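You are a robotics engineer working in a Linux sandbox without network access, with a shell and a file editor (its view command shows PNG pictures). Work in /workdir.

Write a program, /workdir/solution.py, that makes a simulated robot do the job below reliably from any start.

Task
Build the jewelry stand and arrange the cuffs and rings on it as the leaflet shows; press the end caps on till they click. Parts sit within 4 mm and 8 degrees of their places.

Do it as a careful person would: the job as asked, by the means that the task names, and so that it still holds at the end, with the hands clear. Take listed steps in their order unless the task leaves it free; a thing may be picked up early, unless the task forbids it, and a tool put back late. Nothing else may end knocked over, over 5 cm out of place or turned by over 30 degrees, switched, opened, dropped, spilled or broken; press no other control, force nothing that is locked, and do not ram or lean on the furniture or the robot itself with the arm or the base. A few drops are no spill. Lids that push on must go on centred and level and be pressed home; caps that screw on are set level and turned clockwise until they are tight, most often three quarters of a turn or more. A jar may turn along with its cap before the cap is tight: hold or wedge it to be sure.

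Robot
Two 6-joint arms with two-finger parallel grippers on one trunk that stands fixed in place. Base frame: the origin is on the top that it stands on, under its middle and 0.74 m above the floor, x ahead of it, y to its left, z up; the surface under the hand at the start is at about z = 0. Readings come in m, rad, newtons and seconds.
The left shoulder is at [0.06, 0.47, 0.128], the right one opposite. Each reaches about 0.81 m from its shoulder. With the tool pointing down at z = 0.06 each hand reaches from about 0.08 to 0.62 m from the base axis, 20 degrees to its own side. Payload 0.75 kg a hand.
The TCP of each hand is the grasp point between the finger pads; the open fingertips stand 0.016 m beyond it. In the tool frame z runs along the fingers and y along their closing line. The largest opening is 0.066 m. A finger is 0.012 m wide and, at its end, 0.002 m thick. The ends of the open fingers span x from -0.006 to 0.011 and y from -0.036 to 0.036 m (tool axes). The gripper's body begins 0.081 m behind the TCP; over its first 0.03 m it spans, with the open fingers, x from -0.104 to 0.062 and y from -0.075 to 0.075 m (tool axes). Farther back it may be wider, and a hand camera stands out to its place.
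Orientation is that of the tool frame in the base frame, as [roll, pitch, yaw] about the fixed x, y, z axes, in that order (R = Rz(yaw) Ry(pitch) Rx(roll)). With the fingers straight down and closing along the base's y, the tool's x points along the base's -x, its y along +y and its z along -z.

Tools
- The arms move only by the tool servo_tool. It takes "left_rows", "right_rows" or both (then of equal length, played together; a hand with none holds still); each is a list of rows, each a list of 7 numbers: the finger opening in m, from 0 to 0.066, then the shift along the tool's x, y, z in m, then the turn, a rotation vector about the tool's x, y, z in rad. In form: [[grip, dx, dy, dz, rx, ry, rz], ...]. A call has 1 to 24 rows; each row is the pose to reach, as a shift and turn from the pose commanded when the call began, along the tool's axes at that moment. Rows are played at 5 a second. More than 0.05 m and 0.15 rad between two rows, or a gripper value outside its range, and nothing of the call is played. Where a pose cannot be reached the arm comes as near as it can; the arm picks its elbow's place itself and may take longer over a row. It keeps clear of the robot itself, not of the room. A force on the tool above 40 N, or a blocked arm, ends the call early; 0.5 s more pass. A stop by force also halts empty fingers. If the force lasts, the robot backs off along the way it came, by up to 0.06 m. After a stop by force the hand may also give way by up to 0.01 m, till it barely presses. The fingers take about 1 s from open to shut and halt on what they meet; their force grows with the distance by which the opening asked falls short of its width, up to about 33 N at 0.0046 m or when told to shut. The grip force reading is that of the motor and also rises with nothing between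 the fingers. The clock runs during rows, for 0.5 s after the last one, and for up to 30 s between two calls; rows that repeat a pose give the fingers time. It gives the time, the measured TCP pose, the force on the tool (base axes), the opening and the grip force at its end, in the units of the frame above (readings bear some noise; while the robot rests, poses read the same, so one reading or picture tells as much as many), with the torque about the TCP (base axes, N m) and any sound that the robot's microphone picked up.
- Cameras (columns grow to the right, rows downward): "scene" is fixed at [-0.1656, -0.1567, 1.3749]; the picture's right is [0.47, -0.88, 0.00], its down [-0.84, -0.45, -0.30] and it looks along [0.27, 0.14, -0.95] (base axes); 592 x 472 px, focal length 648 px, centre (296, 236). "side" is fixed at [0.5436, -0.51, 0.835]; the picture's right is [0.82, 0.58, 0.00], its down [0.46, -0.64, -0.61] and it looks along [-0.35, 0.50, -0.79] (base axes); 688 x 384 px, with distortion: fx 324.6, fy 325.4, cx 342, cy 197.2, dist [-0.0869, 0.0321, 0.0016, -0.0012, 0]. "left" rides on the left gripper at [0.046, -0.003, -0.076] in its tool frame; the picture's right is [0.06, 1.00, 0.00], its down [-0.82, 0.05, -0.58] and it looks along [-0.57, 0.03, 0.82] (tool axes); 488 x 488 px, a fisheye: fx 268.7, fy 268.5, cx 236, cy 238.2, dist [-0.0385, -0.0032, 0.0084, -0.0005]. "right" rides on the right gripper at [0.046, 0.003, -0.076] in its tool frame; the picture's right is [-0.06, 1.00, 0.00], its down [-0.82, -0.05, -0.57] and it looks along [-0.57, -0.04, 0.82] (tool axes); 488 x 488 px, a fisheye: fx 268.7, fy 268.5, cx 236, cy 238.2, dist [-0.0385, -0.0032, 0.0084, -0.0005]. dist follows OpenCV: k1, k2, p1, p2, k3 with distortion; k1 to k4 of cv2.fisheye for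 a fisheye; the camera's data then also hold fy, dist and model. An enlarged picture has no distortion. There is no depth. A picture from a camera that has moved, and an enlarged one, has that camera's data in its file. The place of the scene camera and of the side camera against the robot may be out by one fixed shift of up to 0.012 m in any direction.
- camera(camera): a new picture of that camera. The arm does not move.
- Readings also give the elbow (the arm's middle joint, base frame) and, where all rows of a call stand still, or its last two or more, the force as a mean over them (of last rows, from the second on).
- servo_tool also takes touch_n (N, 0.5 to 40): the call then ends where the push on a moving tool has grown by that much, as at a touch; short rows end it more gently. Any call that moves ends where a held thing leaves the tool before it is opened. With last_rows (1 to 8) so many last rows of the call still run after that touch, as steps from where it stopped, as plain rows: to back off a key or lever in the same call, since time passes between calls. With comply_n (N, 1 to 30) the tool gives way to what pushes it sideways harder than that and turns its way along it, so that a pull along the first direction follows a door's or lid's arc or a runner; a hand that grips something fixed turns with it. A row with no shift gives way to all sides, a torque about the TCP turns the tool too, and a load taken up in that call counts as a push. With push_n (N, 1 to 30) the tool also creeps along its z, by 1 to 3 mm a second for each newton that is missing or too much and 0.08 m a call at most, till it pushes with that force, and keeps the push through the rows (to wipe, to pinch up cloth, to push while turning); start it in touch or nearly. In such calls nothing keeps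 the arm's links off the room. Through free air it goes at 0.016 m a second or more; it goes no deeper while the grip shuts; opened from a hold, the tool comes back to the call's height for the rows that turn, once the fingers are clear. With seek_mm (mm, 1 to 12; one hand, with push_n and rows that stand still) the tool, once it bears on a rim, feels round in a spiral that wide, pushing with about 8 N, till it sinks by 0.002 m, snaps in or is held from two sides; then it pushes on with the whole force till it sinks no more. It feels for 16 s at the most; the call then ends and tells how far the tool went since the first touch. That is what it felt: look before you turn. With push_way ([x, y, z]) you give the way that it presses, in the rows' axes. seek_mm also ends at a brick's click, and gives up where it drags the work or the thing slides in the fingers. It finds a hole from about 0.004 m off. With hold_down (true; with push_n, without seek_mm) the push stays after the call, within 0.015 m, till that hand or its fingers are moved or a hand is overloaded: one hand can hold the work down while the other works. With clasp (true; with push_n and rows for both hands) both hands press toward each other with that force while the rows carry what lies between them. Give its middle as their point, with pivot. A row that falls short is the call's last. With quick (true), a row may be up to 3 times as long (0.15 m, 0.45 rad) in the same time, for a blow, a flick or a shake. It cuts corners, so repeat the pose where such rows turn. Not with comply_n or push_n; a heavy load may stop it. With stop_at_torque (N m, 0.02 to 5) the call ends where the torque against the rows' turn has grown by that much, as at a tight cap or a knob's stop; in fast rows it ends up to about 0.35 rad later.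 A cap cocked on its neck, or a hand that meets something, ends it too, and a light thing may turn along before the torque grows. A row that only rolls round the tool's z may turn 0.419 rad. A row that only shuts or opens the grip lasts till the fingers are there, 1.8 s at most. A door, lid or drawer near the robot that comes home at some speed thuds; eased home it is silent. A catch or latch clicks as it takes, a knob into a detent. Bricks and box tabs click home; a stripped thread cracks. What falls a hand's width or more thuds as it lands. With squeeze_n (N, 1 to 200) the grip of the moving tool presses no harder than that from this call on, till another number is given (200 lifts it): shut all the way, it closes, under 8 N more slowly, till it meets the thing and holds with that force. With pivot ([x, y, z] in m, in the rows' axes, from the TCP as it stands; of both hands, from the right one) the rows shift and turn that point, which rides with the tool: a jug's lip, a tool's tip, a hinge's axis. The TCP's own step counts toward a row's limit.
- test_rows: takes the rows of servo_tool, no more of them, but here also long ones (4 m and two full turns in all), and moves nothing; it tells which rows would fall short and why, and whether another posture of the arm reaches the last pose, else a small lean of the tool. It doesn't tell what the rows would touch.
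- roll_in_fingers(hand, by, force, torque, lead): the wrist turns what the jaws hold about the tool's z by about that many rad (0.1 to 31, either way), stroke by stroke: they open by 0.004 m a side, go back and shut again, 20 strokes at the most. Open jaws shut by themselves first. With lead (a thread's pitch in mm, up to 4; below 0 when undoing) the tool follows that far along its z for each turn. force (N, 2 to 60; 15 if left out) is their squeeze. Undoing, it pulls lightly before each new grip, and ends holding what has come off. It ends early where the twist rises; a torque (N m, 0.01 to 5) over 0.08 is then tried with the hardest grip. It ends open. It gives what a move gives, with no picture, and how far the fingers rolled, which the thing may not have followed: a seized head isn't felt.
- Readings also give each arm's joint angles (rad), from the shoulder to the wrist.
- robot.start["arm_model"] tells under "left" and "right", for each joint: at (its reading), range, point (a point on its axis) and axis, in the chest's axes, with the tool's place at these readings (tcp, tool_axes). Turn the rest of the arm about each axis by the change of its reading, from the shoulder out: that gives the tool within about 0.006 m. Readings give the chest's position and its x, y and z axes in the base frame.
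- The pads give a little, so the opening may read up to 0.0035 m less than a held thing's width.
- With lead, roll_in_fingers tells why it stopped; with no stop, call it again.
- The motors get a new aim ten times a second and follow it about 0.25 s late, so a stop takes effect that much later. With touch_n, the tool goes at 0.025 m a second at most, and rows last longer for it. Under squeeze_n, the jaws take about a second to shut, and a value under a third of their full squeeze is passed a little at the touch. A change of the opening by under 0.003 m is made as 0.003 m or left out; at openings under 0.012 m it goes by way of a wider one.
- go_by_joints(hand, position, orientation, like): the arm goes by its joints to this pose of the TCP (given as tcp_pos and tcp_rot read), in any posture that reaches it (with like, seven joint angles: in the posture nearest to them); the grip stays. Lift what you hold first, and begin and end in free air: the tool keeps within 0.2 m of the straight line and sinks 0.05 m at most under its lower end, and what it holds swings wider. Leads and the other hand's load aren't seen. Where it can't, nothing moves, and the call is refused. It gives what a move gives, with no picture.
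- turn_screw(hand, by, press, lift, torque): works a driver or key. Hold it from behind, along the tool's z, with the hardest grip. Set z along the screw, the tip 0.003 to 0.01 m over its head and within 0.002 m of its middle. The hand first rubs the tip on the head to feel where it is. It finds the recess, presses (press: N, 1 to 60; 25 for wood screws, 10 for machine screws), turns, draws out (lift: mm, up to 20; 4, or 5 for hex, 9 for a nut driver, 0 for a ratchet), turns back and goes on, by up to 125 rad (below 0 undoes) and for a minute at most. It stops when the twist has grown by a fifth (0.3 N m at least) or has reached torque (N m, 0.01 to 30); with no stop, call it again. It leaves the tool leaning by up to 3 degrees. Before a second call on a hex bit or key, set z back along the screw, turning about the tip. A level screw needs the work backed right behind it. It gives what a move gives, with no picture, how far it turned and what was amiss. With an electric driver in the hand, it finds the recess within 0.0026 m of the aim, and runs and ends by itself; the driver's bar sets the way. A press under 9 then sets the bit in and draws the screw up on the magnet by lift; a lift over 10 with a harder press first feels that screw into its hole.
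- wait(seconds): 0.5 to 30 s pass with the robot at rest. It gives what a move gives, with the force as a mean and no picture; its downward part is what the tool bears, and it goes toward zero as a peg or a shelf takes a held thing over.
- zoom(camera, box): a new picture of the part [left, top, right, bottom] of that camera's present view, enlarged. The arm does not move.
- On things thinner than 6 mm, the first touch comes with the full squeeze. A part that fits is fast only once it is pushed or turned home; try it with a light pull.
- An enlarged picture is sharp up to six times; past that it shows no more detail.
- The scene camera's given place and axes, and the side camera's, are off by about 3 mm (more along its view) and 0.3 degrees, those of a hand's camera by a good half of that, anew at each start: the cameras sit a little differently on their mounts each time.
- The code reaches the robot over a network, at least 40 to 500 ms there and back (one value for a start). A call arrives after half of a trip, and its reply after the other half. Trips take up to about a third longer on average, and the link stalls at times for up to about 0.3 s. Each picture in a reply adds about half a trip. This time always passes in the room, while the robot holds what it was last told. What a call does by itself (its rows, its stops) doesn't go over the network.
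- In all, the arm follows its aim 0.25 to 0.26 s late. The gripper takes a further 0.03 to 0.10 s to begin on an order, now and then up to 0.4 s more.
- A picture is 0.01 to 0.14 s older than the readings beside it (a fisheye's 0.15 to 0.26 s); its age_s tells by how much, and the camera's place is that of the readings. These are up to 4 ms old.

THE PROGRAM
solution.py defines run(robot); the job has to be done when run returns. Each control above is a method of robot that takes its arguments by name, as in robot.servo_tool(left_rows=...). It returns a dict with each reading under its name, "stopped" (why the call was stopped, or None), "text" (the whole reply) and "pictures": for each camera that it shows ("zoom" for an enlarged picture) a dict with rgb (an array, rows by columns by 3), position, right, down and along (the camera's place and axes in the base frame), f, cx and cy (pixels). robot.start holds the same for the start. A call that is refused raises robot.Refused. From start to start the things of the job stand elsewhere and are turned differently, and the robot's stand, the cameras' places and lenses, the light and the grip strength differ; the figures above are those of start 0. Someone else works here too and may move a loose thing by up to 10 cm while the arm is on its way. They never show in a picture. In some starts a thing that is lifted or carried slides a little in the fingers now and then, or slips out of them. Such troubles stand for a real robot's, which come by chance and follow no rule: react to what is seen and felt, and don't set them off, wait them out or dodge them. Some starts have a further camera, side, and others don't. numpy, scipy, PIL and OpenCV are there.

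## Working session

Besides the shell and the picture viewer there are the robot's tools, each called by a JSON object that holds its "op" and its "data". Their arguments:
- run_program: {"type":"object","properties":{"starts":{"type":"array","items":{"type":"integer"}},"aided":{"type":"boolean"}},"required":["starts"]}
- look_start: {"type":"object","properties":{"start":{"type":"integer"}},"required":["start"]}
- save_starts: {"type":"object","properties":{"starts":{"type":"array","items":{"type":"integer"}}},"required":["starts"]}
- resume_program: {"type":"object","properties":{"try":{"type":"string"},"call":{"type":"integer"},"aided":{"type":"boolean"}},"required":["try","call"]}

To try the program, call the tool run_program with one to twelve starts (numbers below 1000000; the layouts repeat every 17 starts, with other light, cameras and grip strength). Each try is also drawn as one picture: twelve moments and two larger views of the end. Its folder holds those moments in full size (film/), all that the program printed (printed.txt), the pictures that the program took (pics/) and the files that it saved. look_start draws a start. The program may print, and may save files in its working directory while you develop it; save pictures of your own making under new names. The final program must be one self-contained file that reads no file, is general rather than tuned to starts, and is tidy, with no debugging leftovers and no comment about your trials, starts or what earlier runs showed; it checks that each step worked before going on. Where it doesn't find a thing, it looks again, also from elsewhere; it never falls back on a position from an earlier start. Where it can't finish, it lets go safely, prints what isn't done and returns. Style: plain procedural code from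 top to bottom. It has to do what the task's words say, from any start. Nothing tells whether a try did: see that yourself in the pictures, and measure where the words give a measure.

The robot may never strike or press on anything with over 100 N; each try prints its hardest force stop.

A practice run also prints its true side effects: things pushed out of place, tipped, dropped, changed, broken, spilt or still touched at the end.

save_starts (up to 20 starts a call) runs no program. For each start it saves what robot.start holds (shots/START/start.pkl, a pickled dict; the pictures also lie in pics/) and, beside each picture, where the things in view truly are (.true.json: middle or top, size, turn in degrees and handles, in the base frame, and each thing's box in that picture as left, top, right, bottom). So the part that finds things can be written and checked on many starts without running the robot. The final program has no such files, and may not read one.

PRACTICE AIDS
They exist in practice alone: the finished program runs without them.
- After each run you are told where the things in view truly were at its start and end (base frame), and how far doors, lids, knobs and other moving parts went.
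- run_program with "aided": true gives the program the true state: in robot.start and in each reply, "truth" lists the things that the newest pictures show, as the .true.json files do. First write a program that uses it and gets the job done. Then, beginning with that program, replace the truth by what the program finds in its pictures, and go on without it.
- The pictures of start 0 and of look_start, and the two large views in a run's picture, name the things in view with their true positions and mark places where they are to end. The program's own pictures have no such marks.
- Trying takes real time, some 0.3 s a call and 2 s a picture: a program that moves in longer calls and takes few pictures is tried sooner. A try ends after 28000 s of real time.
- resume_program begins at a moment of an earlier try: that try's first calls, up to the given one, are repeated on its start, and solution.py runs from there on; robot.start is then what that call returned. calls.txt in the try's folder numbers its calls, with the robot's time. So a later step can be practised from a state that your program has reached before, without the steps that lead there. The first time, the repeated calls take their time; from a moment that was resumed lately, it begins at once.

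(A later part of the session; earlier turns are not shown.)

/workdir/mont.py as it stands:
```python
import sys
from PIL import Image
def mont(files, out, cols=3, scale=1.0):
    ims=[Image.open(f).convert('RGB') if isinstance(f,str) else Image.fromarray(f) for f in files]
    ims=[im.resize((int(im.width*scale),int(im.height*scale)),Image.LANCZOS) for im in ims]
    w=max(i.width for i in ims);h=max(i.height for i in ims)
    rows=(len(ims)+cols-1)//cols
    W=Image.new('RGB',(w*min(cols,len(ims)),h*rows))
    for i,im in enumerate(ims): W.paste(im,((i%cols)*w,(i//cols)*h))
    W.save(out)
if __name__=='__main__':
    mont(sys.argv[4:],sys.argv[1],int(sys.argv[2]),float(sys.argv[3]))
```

{"op": "run_program", "data": {"starts": [9,10,11,12,13,14,15,16], "aided": true}}

```text
start 9: the program ran to its end; ended at 13 s after 26 calls; force stops 0; side effects: none; picture: runs/004_start9/film.png
truly, at the start (base frame, m): walnut upright middle [0.399, 0.326, 0.064], turned 176.0 degrees; walnut upright middle [0.454, 0.39, 0.064], turned 113.0 degrees; velvet bar middle [0.36, 0.305, 0.025], turned -90.0 degrees; gold cuff middle [0.23, -0.127, 0.033], turned -169.0 degrees; silver cuff middle [0.159, 0.025, 0.008], turned -53.0 degrees; black cuff middle [0.329, -0.306, 0.033], turned -164.0 degrees; teal cuff middle [0.469, -0.293, 0.033], turned 63.0 degrees; ring cone middle [0.45, -0.12, 0.047], turned -90.0 degrees; ring cone middle [0.45, -0.175, 0.047], turned -90.0 degrees; gold ring middle [0.22, 0.045, 0.014], turned 111.0 degrees; red ring middle [0.226, -0.319, 0.014], turned -104.0 degrees; silver ring middle [0.086, 0.007, 0.005], turned 105.0 degrees; green ring middle [0.465, -0.082, 0.014], turned 118.0 degrees; pink earring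 dish middle [0.2, 0.161, 0.022], turned 127.0 degrees; brass end cap middle [0.305, 0.239, 0.016], turned -54.0 degrees; brass end cap middle [0.226, 0.367, 0.016], turned 112.0 degrees
truly, at the end (base frame, m): walnut upright middle [0.399, 0.326, 0.064], turned 176.0 degrees; walnut upright middle [0.454, 0.39, 0.064], turned 113.0 degrees; velvet bar middle [0.36, 0.305, 0.025], turned -90.0 degrees; gold cuff middle [0.23, -0.127, 0.033], turned -169.0 degrees; silver cuff middle [0.159, 0.025, 0.008], turned -53.0 degrees; black cuff middle [0.329, -0.306, 0.033], turned -164.0 degrees; teal cuff middle [0.469, -0.293, 0.033], turned 63.0 degrees; ring cone middle [0.45, -0.12, 0.047], turned -90.0 degrees; ring cone middle [0.45, -0.175, 0.047], turned -90.0 degrees; gold ring middle [0.22, 0.045, 0.014], turned 111.0 degrees; red ring middle [0.226, -0.319, 0.014], turned -104.0 degrees; silver ring middle [0.086, 0.007, 0.005], turned 105.0 degrees; green ring middle [0.465, -0.082, 0.014], turned 118.0 degrees; pink earring dish middle [0.2, 0.161, 0.022], turned 127.0 degrees; brass end cap middle [0.305, 0.239, 0.016], turned -54.0 degrees; brass end cap middle [0.226, 0.367, 0.016], turned 112.0 degrees
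real 17.26194477081299

start 10: the program ran to its end; ended at 11 s after 26 calls; force stops 0; side effects: none; picture: runs/004_start10/film.png
truly, at the start (base frame, m): walnut upright middle [0.305, 0.368, 0.064], turned 8.0 degrees; walnut upright middle [0.253, 0.068, 0.064], turned -11.0 degrees; velvet bar middle [0.171, 0.249, 0.023], turned -122.0 degrees; gold cuff middle [0.411, -0.394, 0.028], turned -169.0 degrees; silver cuff middle [0.282, -0.247, 0.033], turned 172.0 degrees; black cuff middle [0.297, -0.353, 0.033], turned 95.0 degrees; teal cuff middle [0.202, -0.049, 0.033], turned -134.0 degrees; ring cone middle [0.45, -0.17, 0.047], turned -90.0 degrees; ring cone middle [0.45, -0.225, 0.047], turned -90.0 degrees; gold ring middle [0.455, -0.298, 0.014], turned -44.0 degrees; red ring middle [0.221, -0.24, 0.014], turned -70.0 degrees; silver ring middle [0.335, -0.194, 0.014], turned -68.0 degrees; green ring middle [0.196, 0.019, 0.014], turned 24.0 degrees; pink earring dish middle [0.179, -0.144, 0.021], turned -74.0 degrees; brass end cap middle [0.161, 0.082, 0.007], turned -152.0 degrees; brass end cap middle [0.397, 0.37, 0.016], turned 171.0 degrees
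truly, at the end (base frame, m): walnut upright middle [0.305, 0.368, 0.064], turned 8.0 degrees; walnut upright middle [0.253, 0.068, 0.064], turned -11.0 degrees; velvet bar middle [0.171, 0.249, 0.023], turned -122.0 degrees; gold cuff middle [0.411, -0.394, 0.028], turned -169.0 degrees; silver cuff middle [0.282, -0.247, 0.033], turned 172.0 degrees; black cuff middle [0.297, -0.353, 0.033], turned 95.0 degrees; teal cuff middle [0.202, -0.049, 0.033], turned -134.0 degrees; ring cone middle [0.45, -0.17, 0.047], turned -90.0 degrees; ring cone middle [0.45, -0.225, 0.047], turned -90.0 degrees; gold ring middle [0.455, -0.298, 0.014], turned -44.0 degrees; red ring middle [0.221, -0.24, 0.014], turned -70.0 degrees; silver ring middle [0.335, -0.194, 0.014], turned -68.0 degrees; green ring middle [0.196, 0.019, 0.014], turned 24.0 degrees; pink earring dish middle [0.179, -0.144, 0.021], turned -74.0 degrees; brass end cap middle [0.161, 0.082, 0.007], turned -152.0 degrees; brass end cap middle [0.397, 0.37, 0.016], turned 171.0 degrees
real 14.420311212539673

start 11: the program ran to its end; ended at 21 s after 26 calls; force stops 0; side effects: none; picture: runs/004_start11/film.png
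truly, at the start (base frame, m): walnut upright middle [0.369, 0.489, 0.013], turned 90.0 degrees; walnut upright middle [0.275, 0.266, 0.064], turned -174.0 degrees; velvet bar middle [0.281, 0.394, 0.025], turned -97.0 degrees; gold cuff middle [0.415, -0.342, 0.028], turned -150.0 degrees; silver cuff middle [0.198, -0.087, 0.033], turned 149.0 degrees; black cuff middle [0.38, -0.105, 0.033], turned -136.0 degrees; teal cuff middle [0.349, -0.216, 0.033], turned 7.0 degrees; ring cone middle [0.45, -0.12, 0.047], turned -90.0 degrees; ring cone middle [0.45, -0.175, 0.047], turned -90.0 degrees; gold ring middle [0.426, -0.279, 0.014], turned 60.0 degrees; red ring middle [0.173, -0.239, 0.011], turned 94.0 degrees; silver ring middle [0.252, -0.003, 0.014], turned 142.0 degrees; green ring middle [0.224, -0.182, 0.014], turned 115.0 degrees; pink earring dish middle [0.21, 0.111, 0.022], turned 42.0 degrees; brass end cap middle [0.174, 0.23, 0.013], turned -140.0 degrees; brass end cap middle [0.221, 0.323, 0.016], turned -113.0 degrees
truly, at the end (base frame, m): walnut upright middle [0.369, 0.489, 0.013], turned 90.0 degrees; walnut upright middle [0.275, 0.266, 0.064], turned -174.0 degrees; velvet bar middle [0.281, 0.394, 0.025], turned -97.0 degrees; gold cuff middle [0.415, -0.342, 0.028], turned -150.0 degrees; silver cuff middle [0.198, -0.087, 0.033], turned 149.0 degrees; black cuff middle [0.38, -0.105, 0.033], turned -136.0 degrees; teal cuff middle [0.349, -0.216, 0.033], turned 7.0 degrees; ring cone middle [0.45, -0.12, 0.047], turned -90.0 degrees; ring cone middle [0.45, -0.175, 0.047], turned -90.0 degrees; gold ring middle [0.426, -0.279, 0.014], turned 60.0 degrees; red ring middle [0.173, -0.239, 0.011], turned 94.0 degrees; silver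 ring middle [0.252, -0.003, 0.014], turned 142.0 degrees; green ring middle [0.224, -0.182, 0.014], turned 115.0 degrees; pink earring dish middle [0.21, 0.111, 0.022], turned 42.0 degrees; brass end cap middle [0.174, 0.23, 0.013], turned -140.0 degrees; brass end cap middle [0.221, 0.323, 0.016], turned -113.0 degrees
real 17.843530893325806

start 12: the program ran to its end; ended at 7 s after 26 calls; force stops 0; side effects: none; picture: runs/004_start12/film.png
truly, at the start (base frame, m): walnut upright middle [0.374, 0.235, 0.03], turned 179.0 degrees; walnut upright middle [0.261, 0.33, 0.017], turned 0.0 degrees; velvet bar middle [0.317, 0.369, 0.025], turned -2.0 degrees; gold cuff middle [0.306, -0.288, 0.033], turned -148.0 degrees; silver cuff middle [0.392, -0.273, 0.033], turned 168.0 degrees; black cuff middle [0.147, -0.208, 0.024], turned 150.0 degrees; teal cuff middle [0.286, -0.379, 0.028], turned 45.0 degrees; ring cone middle [0.45, -0.17, 0.047], turned -90.0 degrees; ring cone middle [0.45, -0.225, 0.047], turned -90.0 degrees; gold ring middle [0.236, -0.245, 0.014], turned 41.0 degrees; red ring middle [0.193, -0.16, 0.014], turned -109.0 degrees; silver ring middle [0.468, -0.342, 0.014], turned -92.0 degrees; green ring middle [0.146, -0.118, 0.005], turned 76.0 degrees; pink earring dish middle [0.241, -0.049, 0.022], turned -26.0 degrees; brass end cap middle [0.235, 0.193, 0.016], turned -16.0 degrees; brass end cap middle [0.201, 0.289, 0.016], turned -131.0 degrees
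truly, at the end (base frame, m): walnut upright middle [0.374, 0.235, 0.03], turned 179.0 degrees; walnut upright middle [0.261, 0.33, 0.017], turned 0.0 degrees; velvet bar middle [0.317, 0.369, 0.025], turned -2.0 degrees; gold cuff middle [0.306, -0.288, 0.033], turned -148.0 degrees; silver cuff middle [0.392, -0.273, 0.033], turned 168.0 degrees; black cuff middle [0.147, -0.208, 0.024], turned 150.0 degrees; teal cuff middle [0.286, -0.379, 0.028], turned 45.0 degrees; ring cone middle [0.45, -0.17, 0.047], turned -90.0 degrees; ring cone middle [0.45, -0.225, 0.047], turned -90.0 degrees; gold ring middle [0.236, -0.245, 0.014], turned 41.0 degrees; red ring middle [0.193, -0.16, 0.014], turned -109.0 degrees; silver ring middle [0.468, -0.342, 0.014], turned -92.0 degrees; green ring middle [0.146, -0.118, 0.005], turned 76.0 degrees; pink earring dish middle [0.241, -0.049, 0.022], turned -26.0 degrees; brass end cap middle [0.235, 0.193, 0.016], turned -16.0 degrees; brass end cap middle [0.201, 0.289, 0.016], turned -131.0 degrees
real 11.838847637176514

start 13: the program ran to its end; ended at 9 s after 26 calls; force stops 0; side effects: none; picture: runs/004_start13/film.png
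truly, at the start (base frame, m): walnut upright middle [0.204, 0.262, 0.064], turned -75.0 degrees; walnut upright middle [0.284, 0.398, 0.064], turned 87.0 degrees; velvet bar middle [0.36, 0.305, 0.025], turned -90.0 degrees; gold cuff middle [0.385, -0.151, 0.033], turned -73.0 degrees; silver cuff middle [0.235, 0.187, 0.033], turned 36.0 degrees; black cuff middle [0.273, -0.083, 0.033], turned -179.0 degrees; teal cuff middle [0.192, -0.152, 0.028], turned -94.0 degrees; ring cone middle [0.45, -0.12, 0.047], turned -90.0 degrees; ring cone middle [0.45, -0.175, 0.047], turned -90.0 degrees; gold ring middle [0.187, -0.28, 0.014], turned 42.0 degrees; red ring middle [0.301, -0.32, 0.014], turned -32.0 degrees; silver ring middle [0.434, -0.316, 0.014], turned 121.0 degrees; green ring middle [0.474, -0.211, 0.014], turned -97.0 degrees; pink earring dish middle [0.174, 0.057, 0.019], turned -152.0 degrees; brass end cap middle [0.163, 0.189, 0.012], turned -81.0 degrees; brass end cap middle [0.228, 0.404, 0.016], turned -54.0 degrees
truly, at the end (base frame, m): walnut upright middle [0.204, 0.262, 0.064], turned -75.0 degrees; walnut upright middle [0.284, 0.398, 0.064], turned 87.0 degrees; velvet bar middle [0.36, 0.305, 0.025], turned -90.0 degrees; gold cuff middle [0.385, -0.151, 0.033], turned -73.0 degrees; silver cuff middle [0.235, 0.187, 0.033], turned 36.0 degrees; black cuff middle [0.273, -0.083, 0.033], turned -179.0 degrees; teal cuff middle [0.192, -0.152, 0.028], turned -94.0 degrees; ring cone middle [0.45, -0.12, 0.047], turned -90.0 degrees; ring cone middle [0.45, -0.175, 0.047], turned -90.0 degrees; gold ring middle [0.187, -0.28, 0.014], turned 42.0 degrees; red ring middle [0.301, -0.32, 0.014], turned -32.0 degrees; silver ring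 middle [0.434, -0.316, 0.014], turned 121.0 degrees; green ring middle [0.474, -0.211, 0.014], turned -97.0 degrees; pink earring dish middle [0.174, 0.057, 0.019], turned -152.0 degrees; brass end cap middle [0.163, 0.189, 0.012], turned -81.0 degrees; brass end cap middle [0.228, 0.404, 0.016], turned -54.0 degrees
real 14.90576958656311

start 14: the program ran to its end; ended at 19 s after 26 calls; force stops 0; side effects: none; picture: runs/004_start14/film.png
truly, at the start (base frame, m): walnut upright middle [0.188, 0.187, 0.064], turned 0.0 degrees; walnut upright middle [0.232, 0.361, 0.064], turned -106.0 degrees; velvet bar middle [0.36, 0.255, 0.025], turned -90.0 degrees; gold cuff middle [0.414, -0.371, 0.028], turned -159.0 degrees; silver cuff middle [0.157, -0.206, 0.024], turned 95.0 degrees; black cuff middle [0.213, -0.357, 0.033], turned -71.0 degrees; teal cuff middle [0.278, -0.251, 0.033], turned 89.0 degrees; ring cone middle [0.45, -0.17, 0.047], turned -90.0 degrees; ring cone middle [0.45, -0.225, 0.047], turned -90.0 degrees; gold ring middle [0.221, 0.113, 0.014], turned 22.0 degrees; red ring middle [0.385, -0.237, 0.014], turned -177.0 degrees; silver ring middle [0.177, -0.115, 0.01], turned 72.0 degrees; green ring middle [0.292, -0.217, 0.014], turned -101.0 degrees; pink earring dish middle [0.196, -0.035, 0.022], turned 102.0 degrees; brass end cap middle [0.188, 0.288, 0.016], turned -67.0 degrees; brass end cap middle [0.404, 0.359, 0.016], turned -168.0 degrees
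truly, at the end (base frame, m): walnut upright middle [0.188, 0.187, 0.064], turned 0.0 degrees; walnut upright middle [0.232, 0.361, 0.064], turned -106.0 degrees; velvet bar middle [0.36, 0.255, 0.025], turned -90.0 degrees; gold cuff middle [0.414, -0.371, 0.028], turned -159.0 degrees; silver cuff middle [0.157, -0.206, 0.024], turned 95.0 degrees; black cuff middle [0.213, -0.357, 0.033], turned -71.0 degrees; teal cuff middle [0.278, -0.251, 0.033], turned 89.0 degrees; ring cone middle [0.45, -0.17, 0.047], turned -90.0 degrees; ring cone middle [0.45, -0.225, 0.047], turned -90.0 degrees; gold ring middle [0.221, 0.113, 0.014], turned 22.0 degrees; red ring middle [0.385, -0.237, 0.014], turned -177.0 degrees; silver ring middle [0.177, -0.115, 0.01], turned 72.0 degrees; green ring middle [0.292, -0.217, 0.014], turned -101.0 degrees; pink earring dish middle [0.196, -0.035, 0.022], turned 102.0 degrees; brass end cap middle [0.188, 0.288, 0.016], turned -67.0 degrees; brass end cap middle [0.404, 0.359, 0.016], turned -168.0 degrees
real 19.63170886039734

start 15: the program ran to its end; ended at 6 s after 26 calls; force stops 0; side effects: none; picture: runs/004_start15/film.png
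truly, at the start (base frame, m): walnut upright middle [0.398, 0.313, 0.064], turned 170.0 degrees; walnut upright middle [0.333, 0.3, 0.064], turned 166.0 degrees; velvet bar middle [0.059, 0.139, 0.016], turned 97.0 degrees; gold cuff middle [0.21, -0.256, 0.033], turned -120.0 degrees; silver cuff middle [0.267, -0.318, 0.028], turned 173.0 degrees; black cuff middle [0.159, -0.021, 0.024], turned 86.0 degrees; teal cuff middle [0.394, -0.341, 0.028], turned -40.0 degrees; ring cone middle [0.45, -0.12, 0.047], turned -90.0 degrees; ring cone middle [0.45, -0.175, 0.047], turned -90.0 degrees; gold ring middle [0.46, -0.26, 0.014], turned 7.0 degrees; red ring middle [0.331, -0.125, 0.014], turned -167.0 degrees; silver ring middle [0.24, -0.122, 0.014], turned -166.0 degrees; green ring middle [0.447, -0.21, 0.014], turned 16.0 degrees; pink earring dish middle [0.246, 0.013, 0.022], turned 93.0 degrees; brass end cap middle [0.243, -0.052, 0.016], turned -71.0 degrees; brass end cap middle [0.257, 0.38, 0.016], turned 168.0 degrees
truly, at the end (base frame, m): walnut upright middle [0.398, 0.313, 0.064], turned 170.0 degrees; walnut upright middle [0.333, 0.3, 0.064], turned 166.0 degrees; velvet bar middle [0.059, 0.139, 0.016], turned 97.0 degrees; gold cuff middle [0.21, -0.256, 0.033], turned -120.0 degrees; silver cuff middle [0.267, -0.318, 0.028], turned 173.0 degrees; black cuff middle [0.159, -0.021, 0.024], turned 86.0 degrees; teal cuff middle [0.394, -0.341, 0.028], turned -40.0 degrees; ring cone middle [0.45, -0.12, 0.047], turned -90.0 degrees; ring cone middle [0.45, -0.175, 0.047], turned -90.0 degrees; gold ring middle [0.46, -0.26, 0.014], turned 7.0 degrees; red ring middle [0.331, -0.125, 0.014], turned -167.0 degrees; silver ring middle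 [0.24, -0.122, 0.014], turned -166.0 degrees; green ring middle [0.447, -0.21, 0.014], turned 16.0 degrees; pink earring dish middle [0.246, 0.013, 0.022], turned 93.0 degrees; brass end cap middle [0.243, -0.052, 0.016], turned -71.0 degrees; brass end cap middle [0.257, 0.38, 0.016], turned 168.0 degrees
real 12.619509935379028

start 16: the program ran to its end; ended at 9 s after 26 calls; force stops 0; side effects: none; picture: runs/004_start16/film.png
truly, at the start (base frame, m): walnut upright middle [0.289, 0.284, 0.064], turned 162.0 degrees; walnut upright middle [0.439, 0.141, 0.035], turned -168.0 degrees; velvet bar middle [0.363, 0.318, 0.025], turned -93.0 degrees; gold cuff middle [0.181, -0.166, 0.028], turned 120.0 degrees; silver cuff middle [0.427, -0.34, 0.033], turned 54.0 degrees; black cuff middle [0.22, -0.367, 0.033], turned -162.0 degrees; teal cuff middle [0.287, -0.308, 0.033], turned -2.0 degrees; ring cone middle [0.45, -0.22, 0.047], turned -90.0 degrees; ring cone middle [0.45, -0.275, 0.047], turned -90.0 degrees; gold ring middle [0.219, -0.304, 0.014], turned 162.0 degrees; red ring middle [0.412, -0.287, 0.014], turned 87.0 degrees; silver ring middle [0.349, -0.436, 0.01], turned 67.0 degrees; green ring middle [0.283, -0.207, 0.014], turned -73.0 degrees; pink earring dish middle [0.159, -0.285, 0.013], turned -81.0 degrees; brass end cap middle [0.148, 0.033, 0.007], turned 61.0 degrees; brass end cap middle [0.176, 0.175, 0.013], turned 48.0 degrees
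truly, at the end (base frame, m): walnut upright middle [0.289, 0.284, 0.064], turned 162.0 degrees; walnut upright middle [0.439, 0.141, 0.035], turned -168.0 degrees; velvet bar middle [0.363, 0.318, 0.025], turned -93.0 degrees; gold cuff middle [0.181, -0.166, 0.028], turned 120.0 degrees; silver cuff middle [0.427, -0.34, 0.033], turned 54.0 degrees; black cuff middle [0.22, -0.367, 0.033], turned -162.0 degrees; teal cuff middle [0.287, -0.308, 0.033], turned -2.0 degrees; ring cone middle [0.45, -0.22, 0.047], turned -90.0 degrees; ring cone middle [0.45, -0.275, 0.047], turned -90.0 degrees; gold ring middle [0.219, -0.304, 0.014], turned 162.0 degrees; red ring middle [0.412, -0.287, 0.014], turned 87.0 degrees; silver ring middle [0.349, -0.436, 0.01], turned 67.0 degrees; green ring middle [0.283, -0.207, 0.014], turned -73.0 degrees; pink earring dish middle [0.159, -0.285, 0.013], turned -81.0 degrees; brass end cap middle [0.148, 0.033, 0.007], turned 61.0 degrees; brass end cap middle [0.176, 0.175, 0.013], turned 48.0 degrees
real 14.508336544036865
```

```bash
cd /workdir; python3 - <<'EOF'
import pickle,glob
from mont import mont
L=[]
for s in range(17):
    d=pickle.load(open(glob.glob(f'runs/00[34]_start{s}/data.pkl')[0],'rb'))
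    if d['leaf']: L.append(d['leaf']['rgb'])
mont(L,'v/m.png',4,0.8)
EOF
```

```text
(no output)
```

View /workdir/v/m.png

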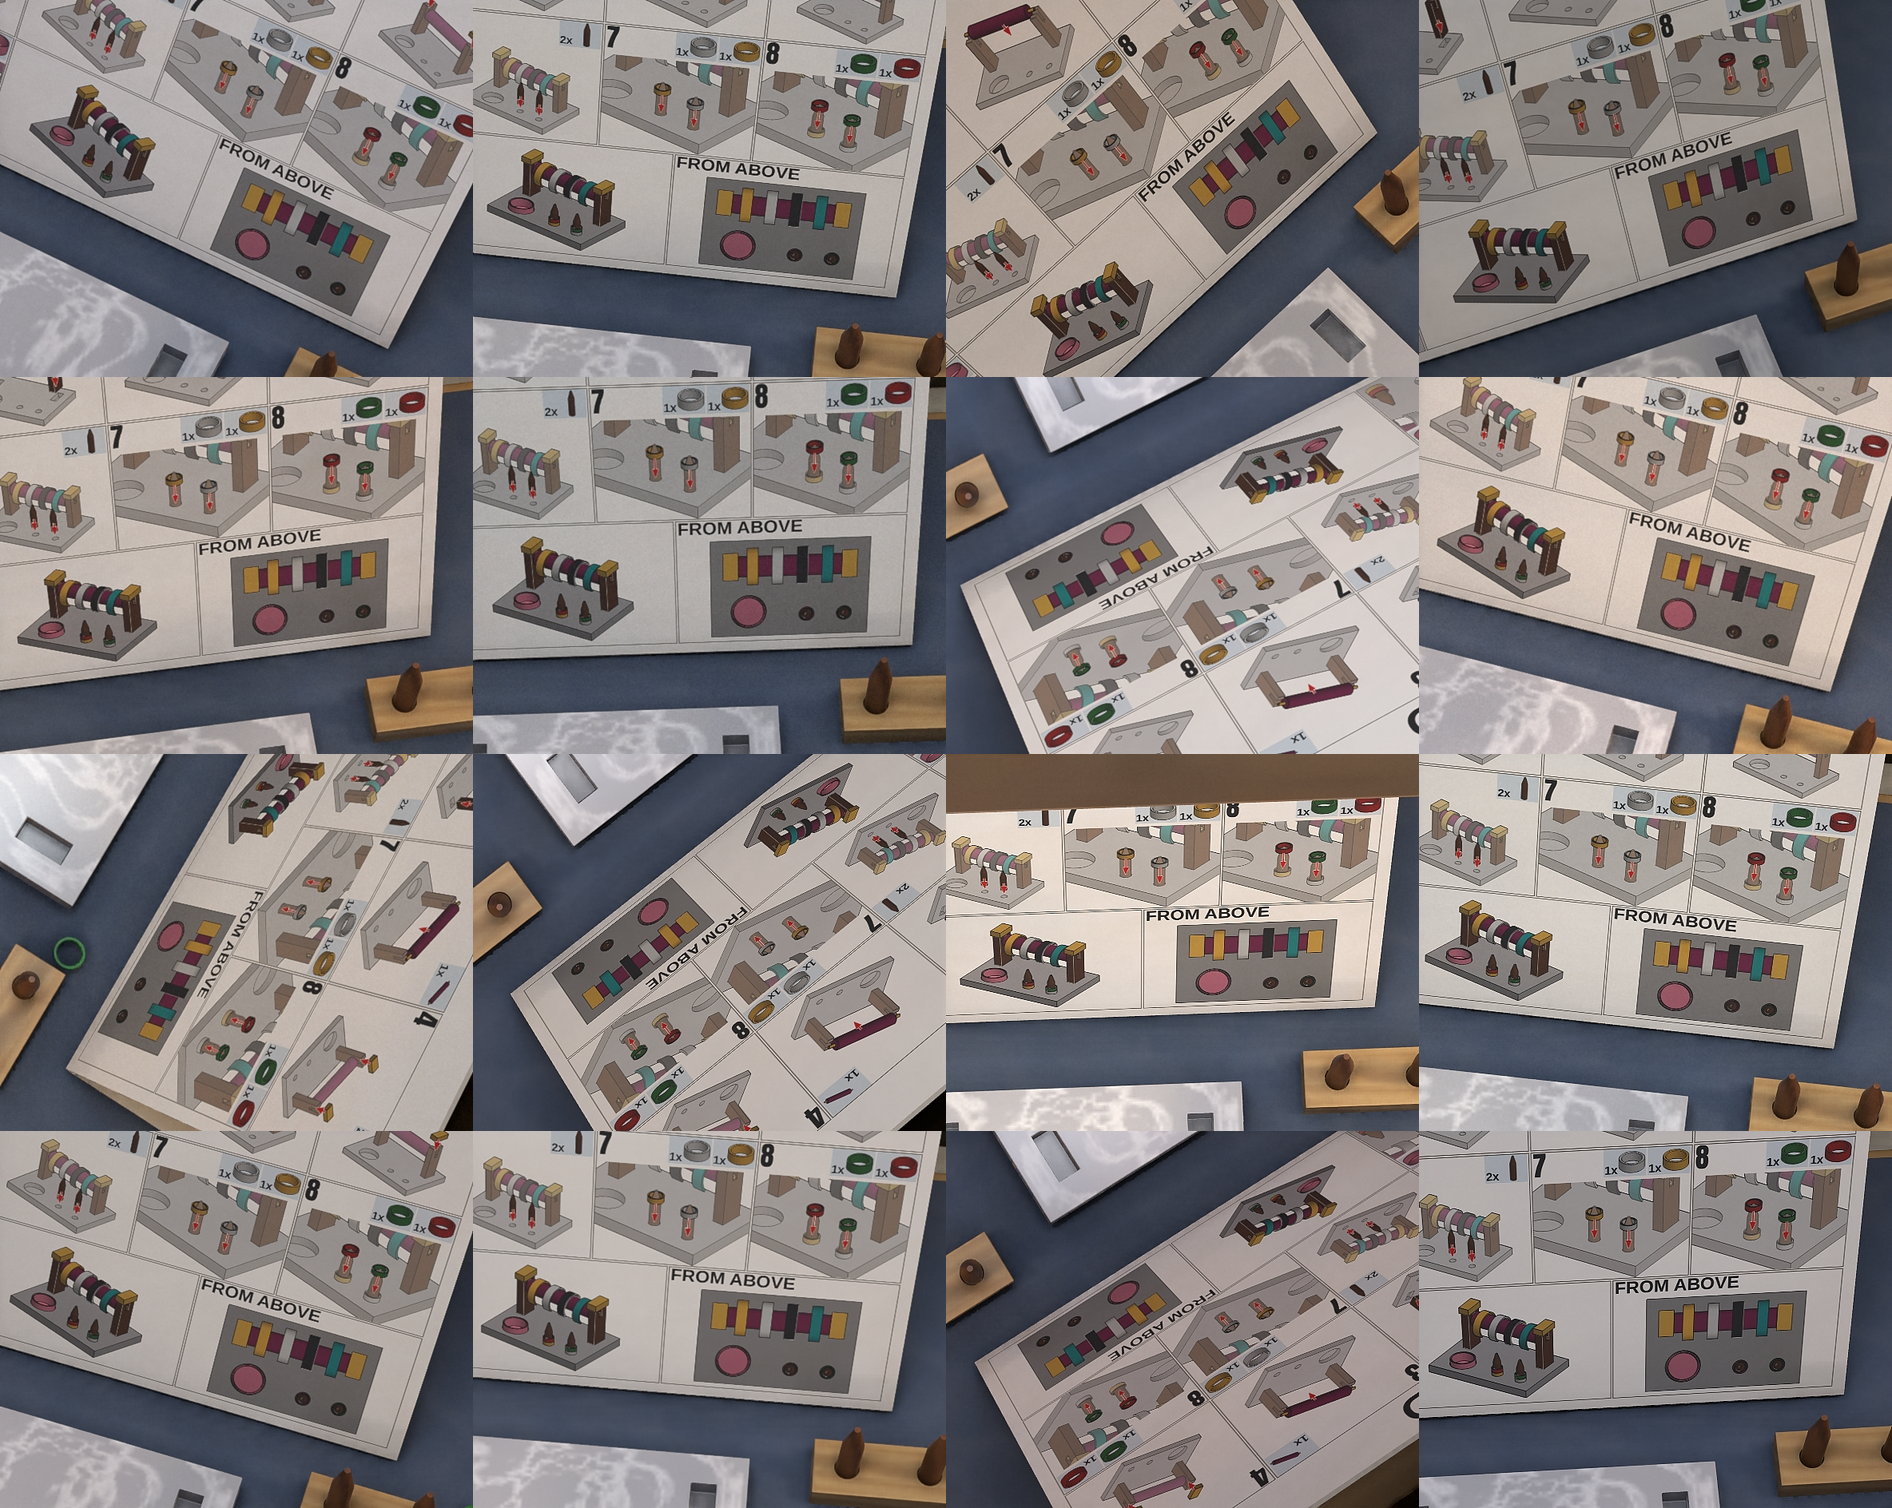

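```bash
cd /workdir; python3 - <<'EOF'
import pickle,glob,cv2
from mont import mont
L=[];M=[]
for s in range(17):
    d=pickle.load(open(glob.glob(f'runs/00[34]_start{s}/data.pkl')[0],'rb'))
    for t,p in d['parts']:
        if p is None: continue
        im=p['rgb'].copy()
        cv2.putText(im,f"{s} {t['name']} {t['tilt']}",(5,30),0,1,(255,255,0),2)
        if 'upright' in t['name'] and t['tilt']>0: L.append(im)
        elif t['tilt']>10 and 'bar' not in t['name'] and not(t['tilt']==13 and len(M)>2) and len(M)<14: M.append(im[:,60:532])
mont(L,'v/m.png',3,0.85)
mont(M,'v/m2.png',5,0.7)
EOF
```

```text
(no output)
```

View /workdir/v/m.png

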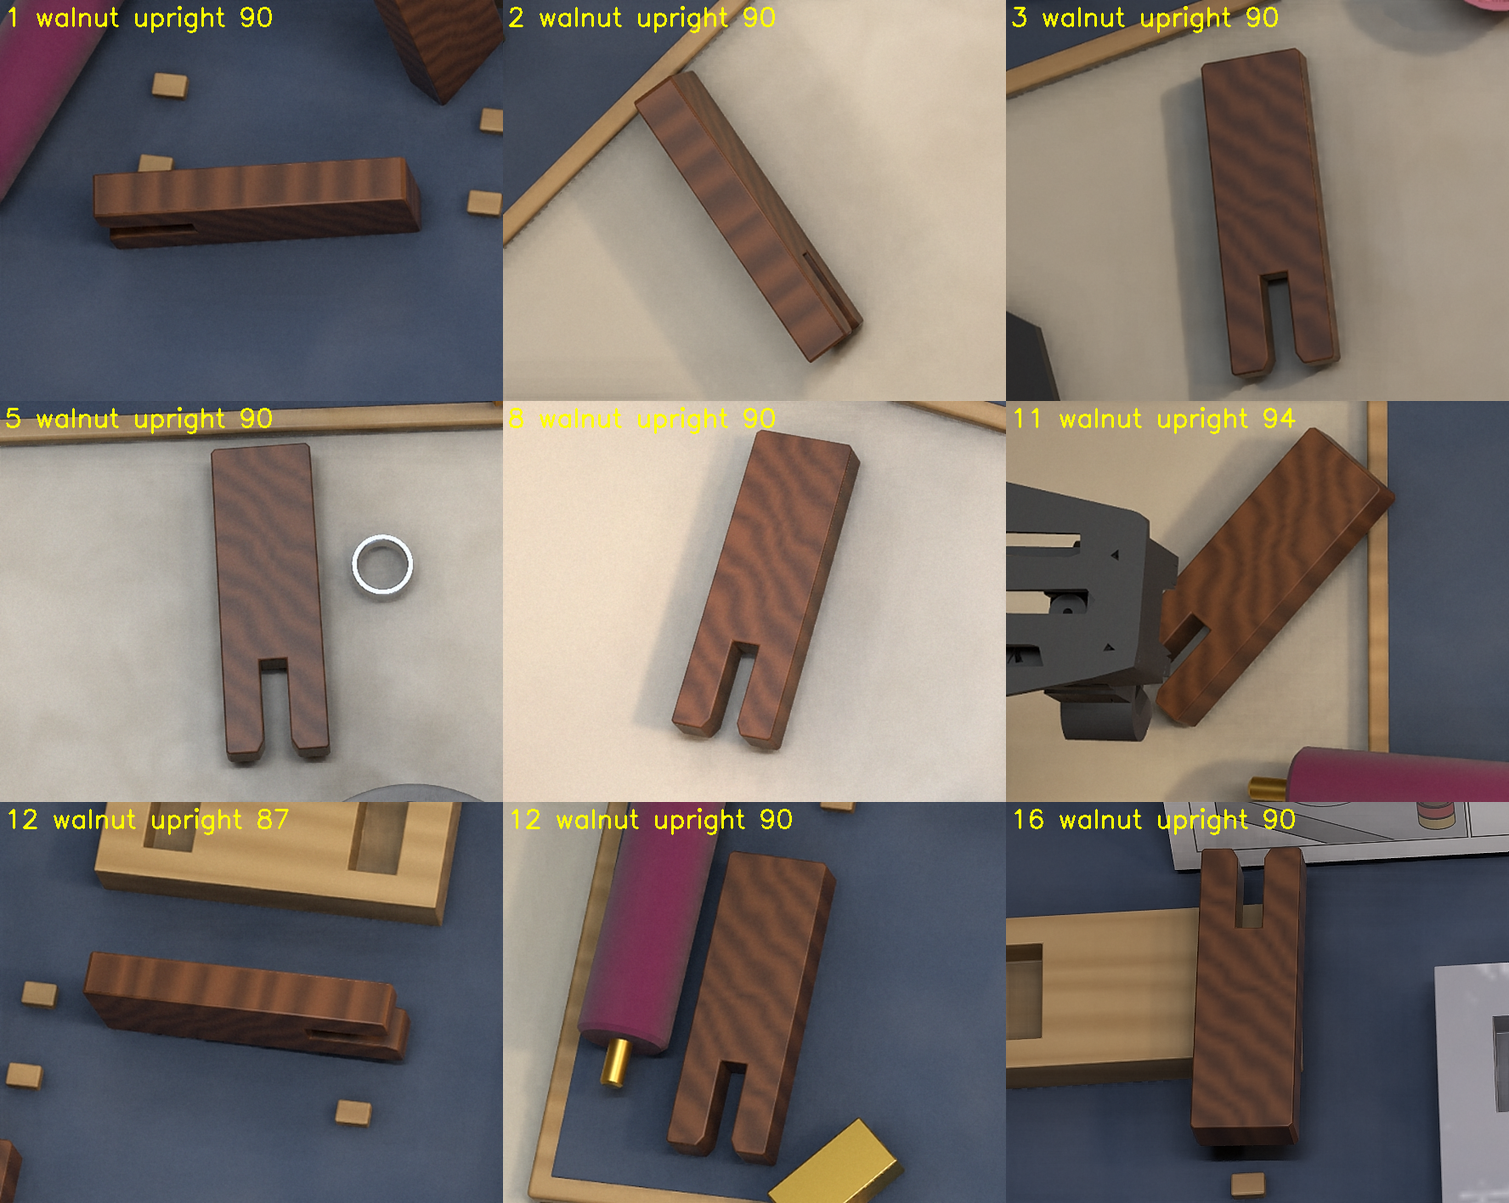

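View /workdir/v/m2.png

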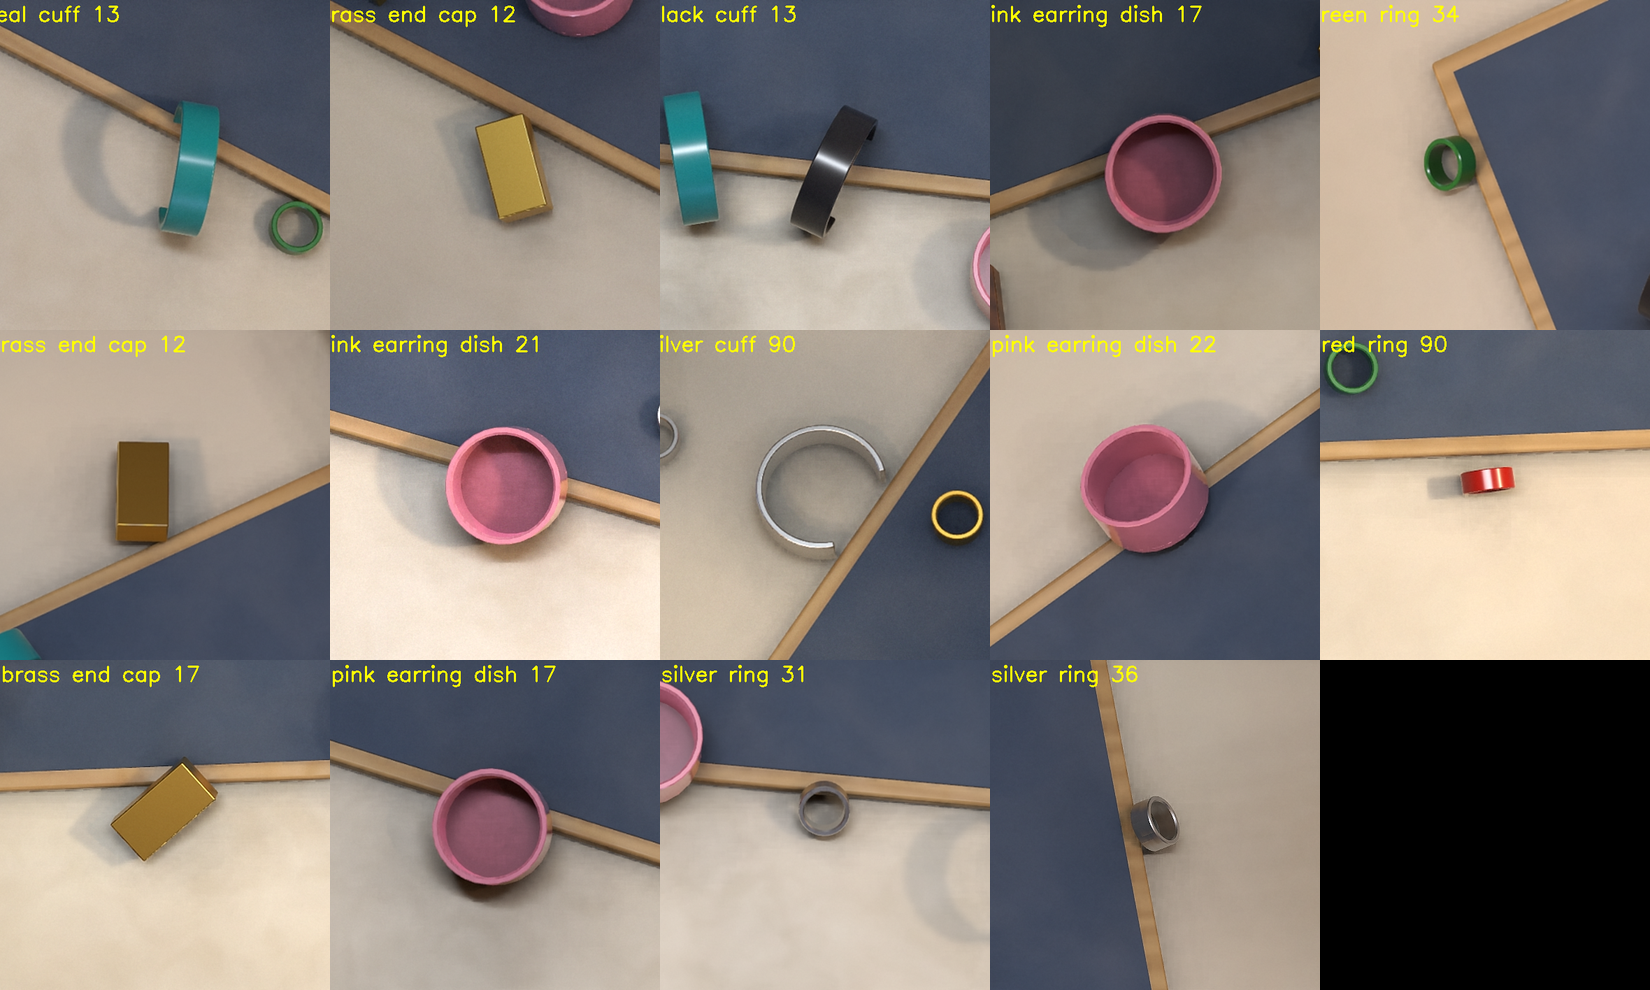

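```bash
cd /workdir; cat > solution.py <<'EOF'
import numpy as np, pickle, time, os
from scipy.spatial.transform import Rotation as Rot

def mk(p,R):
    T=np.eye(4);T[:3,:3]=R;T[:3,3]=p;return T
def pose(r,h):
    return mk(r[h+'_tcp_pos'], Rot.from_euler('xyz',r[h+'_tcp_rot']).as_matrix())
DOWN=np.diag([-1.,1,-1])
def run(robot):
    log=[]
    cmd={h:pose(robot.start,h) for h in ('left','right')}
    def rec(h,r,tag,pics=None):
        log.append(dict(h=h,tag=tag,cmd=cmd[h].copy(),r={k:v for k,v in r.items() if k not in('pictures','truth')},pics=pics))
    def move(h,T,tag,n=None,hold=0,grip=0.066):
        D=np.linalg.inv(cmd[h])@T
        rv=Rot.from_matrix(D[:3,:3]).as_rotvec()
        n=n or int(max(1,np.ceil(np.linalg.norm(D[:3,3])/0.03),np.ceil(np.linalg.norm(rv)/0.14)))
        if n>22:
            move(h,cmd[h]@mk(D[:3,3]/2,Rot.from_rotvec(rv/2).as_matrix()),'mid'); return move(h,T,tag)
        rows=[[grip,*(D[:3,3]*i/n),*(rv*i/n)] for i in range(1,n+1)]
        rows+=[rows[-1]]*hold
        r=robot.servo_tool(**{h+'_rows':rows})
        cmd[h]=T.copy()
        if r['stopped']: print(tag,r['stopped'])
        rec(h,r,tag)
        return r
    def joints(h,T):
        r=robot.go_by_joints(hand=h,position=list(T[:3,3]),orientation=list(Rot.from_matrix(T[:3,:3]).as_euler('xyz')))
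        cmd[h]=T.copy(); rec(h,r,'joints'); return r
    cone=[t for t in robot.start['truth'] if t['name']=='ring cone'][0]['centre']
    C=np.array([cone[0]-0.08,cone[1]+0.175,0.025])
    park={h:mk([0.28,0.47*s,0.33],DOWN) for h,s in (('left',1),('right',-1))}
    for h in cmd:
        move(h,park[h],'park')
        r=joints(h,park[h])
    rng=np.random.default_rng(1)
    for h,s in (('left',1),('right',-1)):
        for k in range(22):
            yaw=-s*0.6+np.interp(k,[0,21],[-2.0,2.0])
            tilt=rng.uniform(-0.45,0.45,2)*(k%3>0)
            R=Rot.from_rotvec([tilt[0],tilt[1]*0.7,0]).as_matrix()@Rot.from_rotvec([0,0,yaw]).as_matrix()@DOWN
            p=C+[rng.uniform(-0.07,0.0),rng.uniform(-0.05,0.05),rng.uniform(0.13,0.2)]
            p[:2]-= (R@np.array([-0.04,0,0.1]))[:2]
            p[0]=min(p[0],C[0]+0.02)
            r=move(h,mk(p,R),'view',hold=2)
            log[-1]['pics']=[robot.camera(camera=h)['pictures'][h]]
            if k%4==0: log[-1]['pics'].append(robot.zoom(camera=h,box=[116,60,356,300])['pictures']['zoom'])
        T0=mk(C+[-0.02,0,0.13],DOWN)
        move(h,T0,'home',hold=2)
        for ax in range(3):
            for v in list(range(1,9))+list(range(7,-9,-1))+list(range(-7,1)):
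                T=T0.copy(); T[ax,3]+=v*0.0015
                move(h,T,'step%d'%ax)
                if v in (8,-8,0,4,-4): log[-1]['pics']=[robot.camera(camera=h)['pictures'][h]]
        for k in range(3):
            rec(h,robot.wait(seconds=1.0),'wait')
        move(h,mk(T0[:3,3]+[-0.05,0,0.1],DOWN),'up')
        move(h,park[h],'park')
    pickle.dump(dict(log=log,start=robot.start),open('data.pkl','wb'))
EOF
```

```text
(no output)
```

{"op": "run_program", "data": {"starts": [0,4,8], "aided": true}}

```text
start 0: the program ran to its end; ended at 384 s after 356 calls; force stops 0; side effects: none; picture: runs/005_start0/film.png
truly, at the start (base frame, m): walnut upright middle [0.299, 0.368, 0.064], turned 59.0 degrees; walnut upright middle [0.433, 0.373, 0.064], turned 38.0 degrees; velvet bar middle [0.36, 0.305, 0.025], turned -90.0 degrees; gold cuff middle [0.356, -0.174, 0.033], turned -170.0 degrees; silver cuff middle [0.269, 0.055, 0.033], turned -164.0 degrees; black cuff middle [0.315, -0.197, 0.033], turned 0.0 degrees; teal cuff middle [0.17, -0.197, 0.028], turned 108.0 degrees; ring cone middle [0.45, -0.12, 0.047], turned -90.0 degrees; ring cone middle [0.45, -0.175, 0.047], turned -90.0 degrees; gold ring middle [0.335, -0.289, 0.014], turned -168.0 degrees; red ring middle [0.446, -0.309, 0.014], turned -136.0 degrees; silver ring middle [0.152, 0.01, 0.005], turned 13.0 degrees; green ring middle [0.173, -0.25, 0.005], turned -41.0 degrees; pink earring dish middle [0.251, 0.257, 0.022], turned -106.0 degrees; brass end cap middle [0.163, 0.239, 0.012], turned 133.0 degrees; brass end cap middle [0.216, 0.347, 0.016], turned 165.0 degrees
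truly, at the end (base frame, m): walnut upright middle [0.299, 0.368, 0.064], turned 59.0 degrees; walnut upright middle [0.433, 0.373, 0.064], turned 38.0 degrees; velvet bar middle [0.36, 0.305, 0.025], turned -90.0 degrees; gold cuff middle [0.356, -0.174, 0.033], turned -170.0 degrees; silver cuff middle [0.269, 0.055, 0.033], turned -164.0 degrees; black cuff middle [0.315, -0.197, 0.033], turned 0.0 degrees; teal cuff middle [0.17, -0.197, 0.028], turned 108.0 degrees; ring cone middle [0.45, -0.12, 0.047], turned -90.0 degrees; ring cone middle [0.45, -0.175, 0.047], turned -90.0 degrees; gold ring middle [0.335, -0.289, 0.014], turned -168.0 degrees; red ring middle [0.446, -0.309, 0.014], turned -136.0 degrees; silver ring middle [0.152, 0.01, 0.005], turned 13.0 degrees; green ring middle [0.173, -0.25, 0.005], turned -41.0 degrees; pink earring dish middle [0.251, 0.257, 0.022], turned -106.0 degrees; brass end cap middle [0.163, 0.239, 0.012], turned 133.0 degrees; brass end cap middle [0.216, 0.347, 0.016], turned 165.0 degrees

start 4: the program ran to its end; ended at 306 s after 356 calls; force stops 0; side effects: none; picture: runs/005_start4/film.png
truly, at the start (base frame, m): walnut upright middle [0.352, 0.314, 0.064], turned -180.0 degrees; walnut upright middle [0.139, 0.313, 0.064], turned 119.0 degrees; velvet bar middle [0.233, 0.357, 0.025], turned 97.0 degrees; gold cuff middle [0.159, -0.194, 0.033], turned 13.0 degrees; silver cuff middle [0.163, -0.091, 0.033], turned -54.0 degrees; black cuff middle [0.383, -0.373, 0.033], turned 117.0 degrees; teal cuff middle [0.11, 0.024, 0.024], turned -22.0 degrees; ring cone middle [0.4, -0.17, 0.047], turned -90.0 degrees; ring cone middle [0.4, -0.225, 0.047], turned -90.0 degrees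; gold ring middle [0.35, -0.165, 0.014], turned -117.0 degrees; red ring middle [0.121, -0.278, 0.005], turned 72.0 degrees; silver ring middle [0.2, -0.375, 0.014], turned 150.0 degrees; green ring middle [0.399, -0.278, 0.014], turned 88.0 degrees; pink earring dish middle [0.173, 0.112, 0.022], turned 119.0 degrees; brass end cap middle [0.095, -0.049, 0.007], turned 58.0 degrees; brass end cap middle [0.162, 0.229, 0.016], turned 143.0 degrees
truly, at the end (base frame, m): walnut upright middle [0.352, 0.314, 0.064], turned -180.0 degrees; walnut upright middle [0.139, 0.313, 0.064], turned 119.0 degrees; velvet bar middle [0.233, 0.357, 0.025], turned 97.0 degrees; gold cuff middle [0.159, -0.194, 0.033], turned 13.0 degrees; silver cuff middle [0.163, -0.091, 0.033], turned -54.0 degrees; black cuff middle [0.383, -0.373, 0.033], turned 117.0 degrees; teal cuff middle [0.11, 0.024, 0.024], turned -22.0 degrees; ring cone middle [0.4, -0.17, 0.047], turned -90.0 degrees; ring cone middle [0.4, -0.225, 0.047], turned -90.0 degrees; gold ring middle [0.35, -0.165, 0.014], turned -117.0 degrees; red ring middle [0.121, -0.278, 0.005], turned 72.0 degrees; silver ring middle [0.2, -0.375, 0.014], turned 150.0 degrees; green ring middle [0.399, -0.278, 0.014], turned 88.0 degrees; pink earring dish middle [0.173, 0.112, 0.022], turned 119.0 degrees; brass end cap middle [0.095, -0.049, 0.007], turned 58.0 degrees; brass end cap middle [0.162, 0.229, 0.016], turned 143.0 degrees

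start 8: the program ran to its end; ended at 272 s after 356 calls; force stops 0; side effects: none; picture: runs/005_start8/film.png
truly, at the start (base frame, m): walnut upright middle [0.105, 0.146, 0.008], turned 10.0 degrees; walnut upright middle [0.243, 0.083, 0.064], turned 108.0 degrees; velvet bar middle [0.36, 0.205, 0.025], turned -90.0 degrees; gold cuff middle [0.469, -0.393, 0.033], turned -165.0 degrees; silver cuff middle [0.308, -0.357, 0.033], turned 171.0 degrees; black cuff middle [0.288, -0.432, 0.028], turned 64.0 degrees; teal cuff middle [0.223, -0.246, 0.033], turned 144.0 degrees; ring cone middle [0.45, -0.22, 0.047], turned -90.0 degrees; ring cone middle [0.45, -0.275, 0.047], turned -90.0 degrees; gold ring middle [0.288, -0.196, 0.014], turned 69.0 degrees; red ring middle [0.212, -0.359, 0.014], turned 45.0 degrees; silver ring middle [0.232, -0.105, 0.014], turned -31.0 degrees; green ring middle [0.245, -0.179, 0.014], turned -47.0 degrees; pink earring dish middle [0.179, -0.041, 0.021], turned -168.0 degrees; brass end cap middle [0.311, 0.119, 0.016], turned 152.0 degrees; brass end cap middle [0.211, 0.27, 0.016], turned 101.0 degrees
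truly, at the end (base frame, m): walnut upright middle [0.105, 0.146, 0.008], turned 10.0 degrees; walnut upright middle [0.243, 0.083, 0.064], turned 108.0 degrees; velvet bar middle [0.36, 0.205, 0.025], turned -90.0 degrees; gold cuff middle [0.469, -0.393, 0.033], turned -165.0 degrees; silver cuff middle [0.308, -0.357, 0.033], turned 171.0 degrees; black cuff middle [0.288, -0.432, 0.028], turned 64.0 degrees; teal cuff middle [0.223, -0.246, 0.033], turned 144.0 degrees; ring cone middle [0.45, -0.22, 0.047], turned -90.0 degrees; ring cone middle [0.45, -0.275, 0.047], turned -90.0 degrees; gold ring middle [0.288, -0.196, 0.014], turned 69.0 degrees; red ring middle [0.212, -0.359, 0.014], turned 45.0 degrees; silver ring middle [0.232, -0.105, 0.014], turned -31.0 degrees; green ring middle [0.245, -0.179, 0.014], turned -47.0 degrees; pink earring dish middle [0.179, -0.041, 0.021], turned -168.0 degrees; brass end cap middle [0.311, 0.119, 0.016], turned 152.0 degrees; brass end cap middle [0.211, 0.27, 0.016], turned 101.0 degrees
```

```bash
cd /workdir; python3 - <<'EOF'
import pickle,glob,cv2
from mont import mont
d=pickle.load(open('runs/005_start0/data.pkl','rb'))
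L=[e['pics'][0]['rgb'] for e in d['log'] if e['pics'] and e['tag']=='view']
mont(L[0:44:4]+[e['pics'][1]['rgb'] for e in d['log'] if e['pics'] and len(e['pics'])>1][2:3],'v/m.png',4,0.85)
EOF
```

```text
(no output)
```

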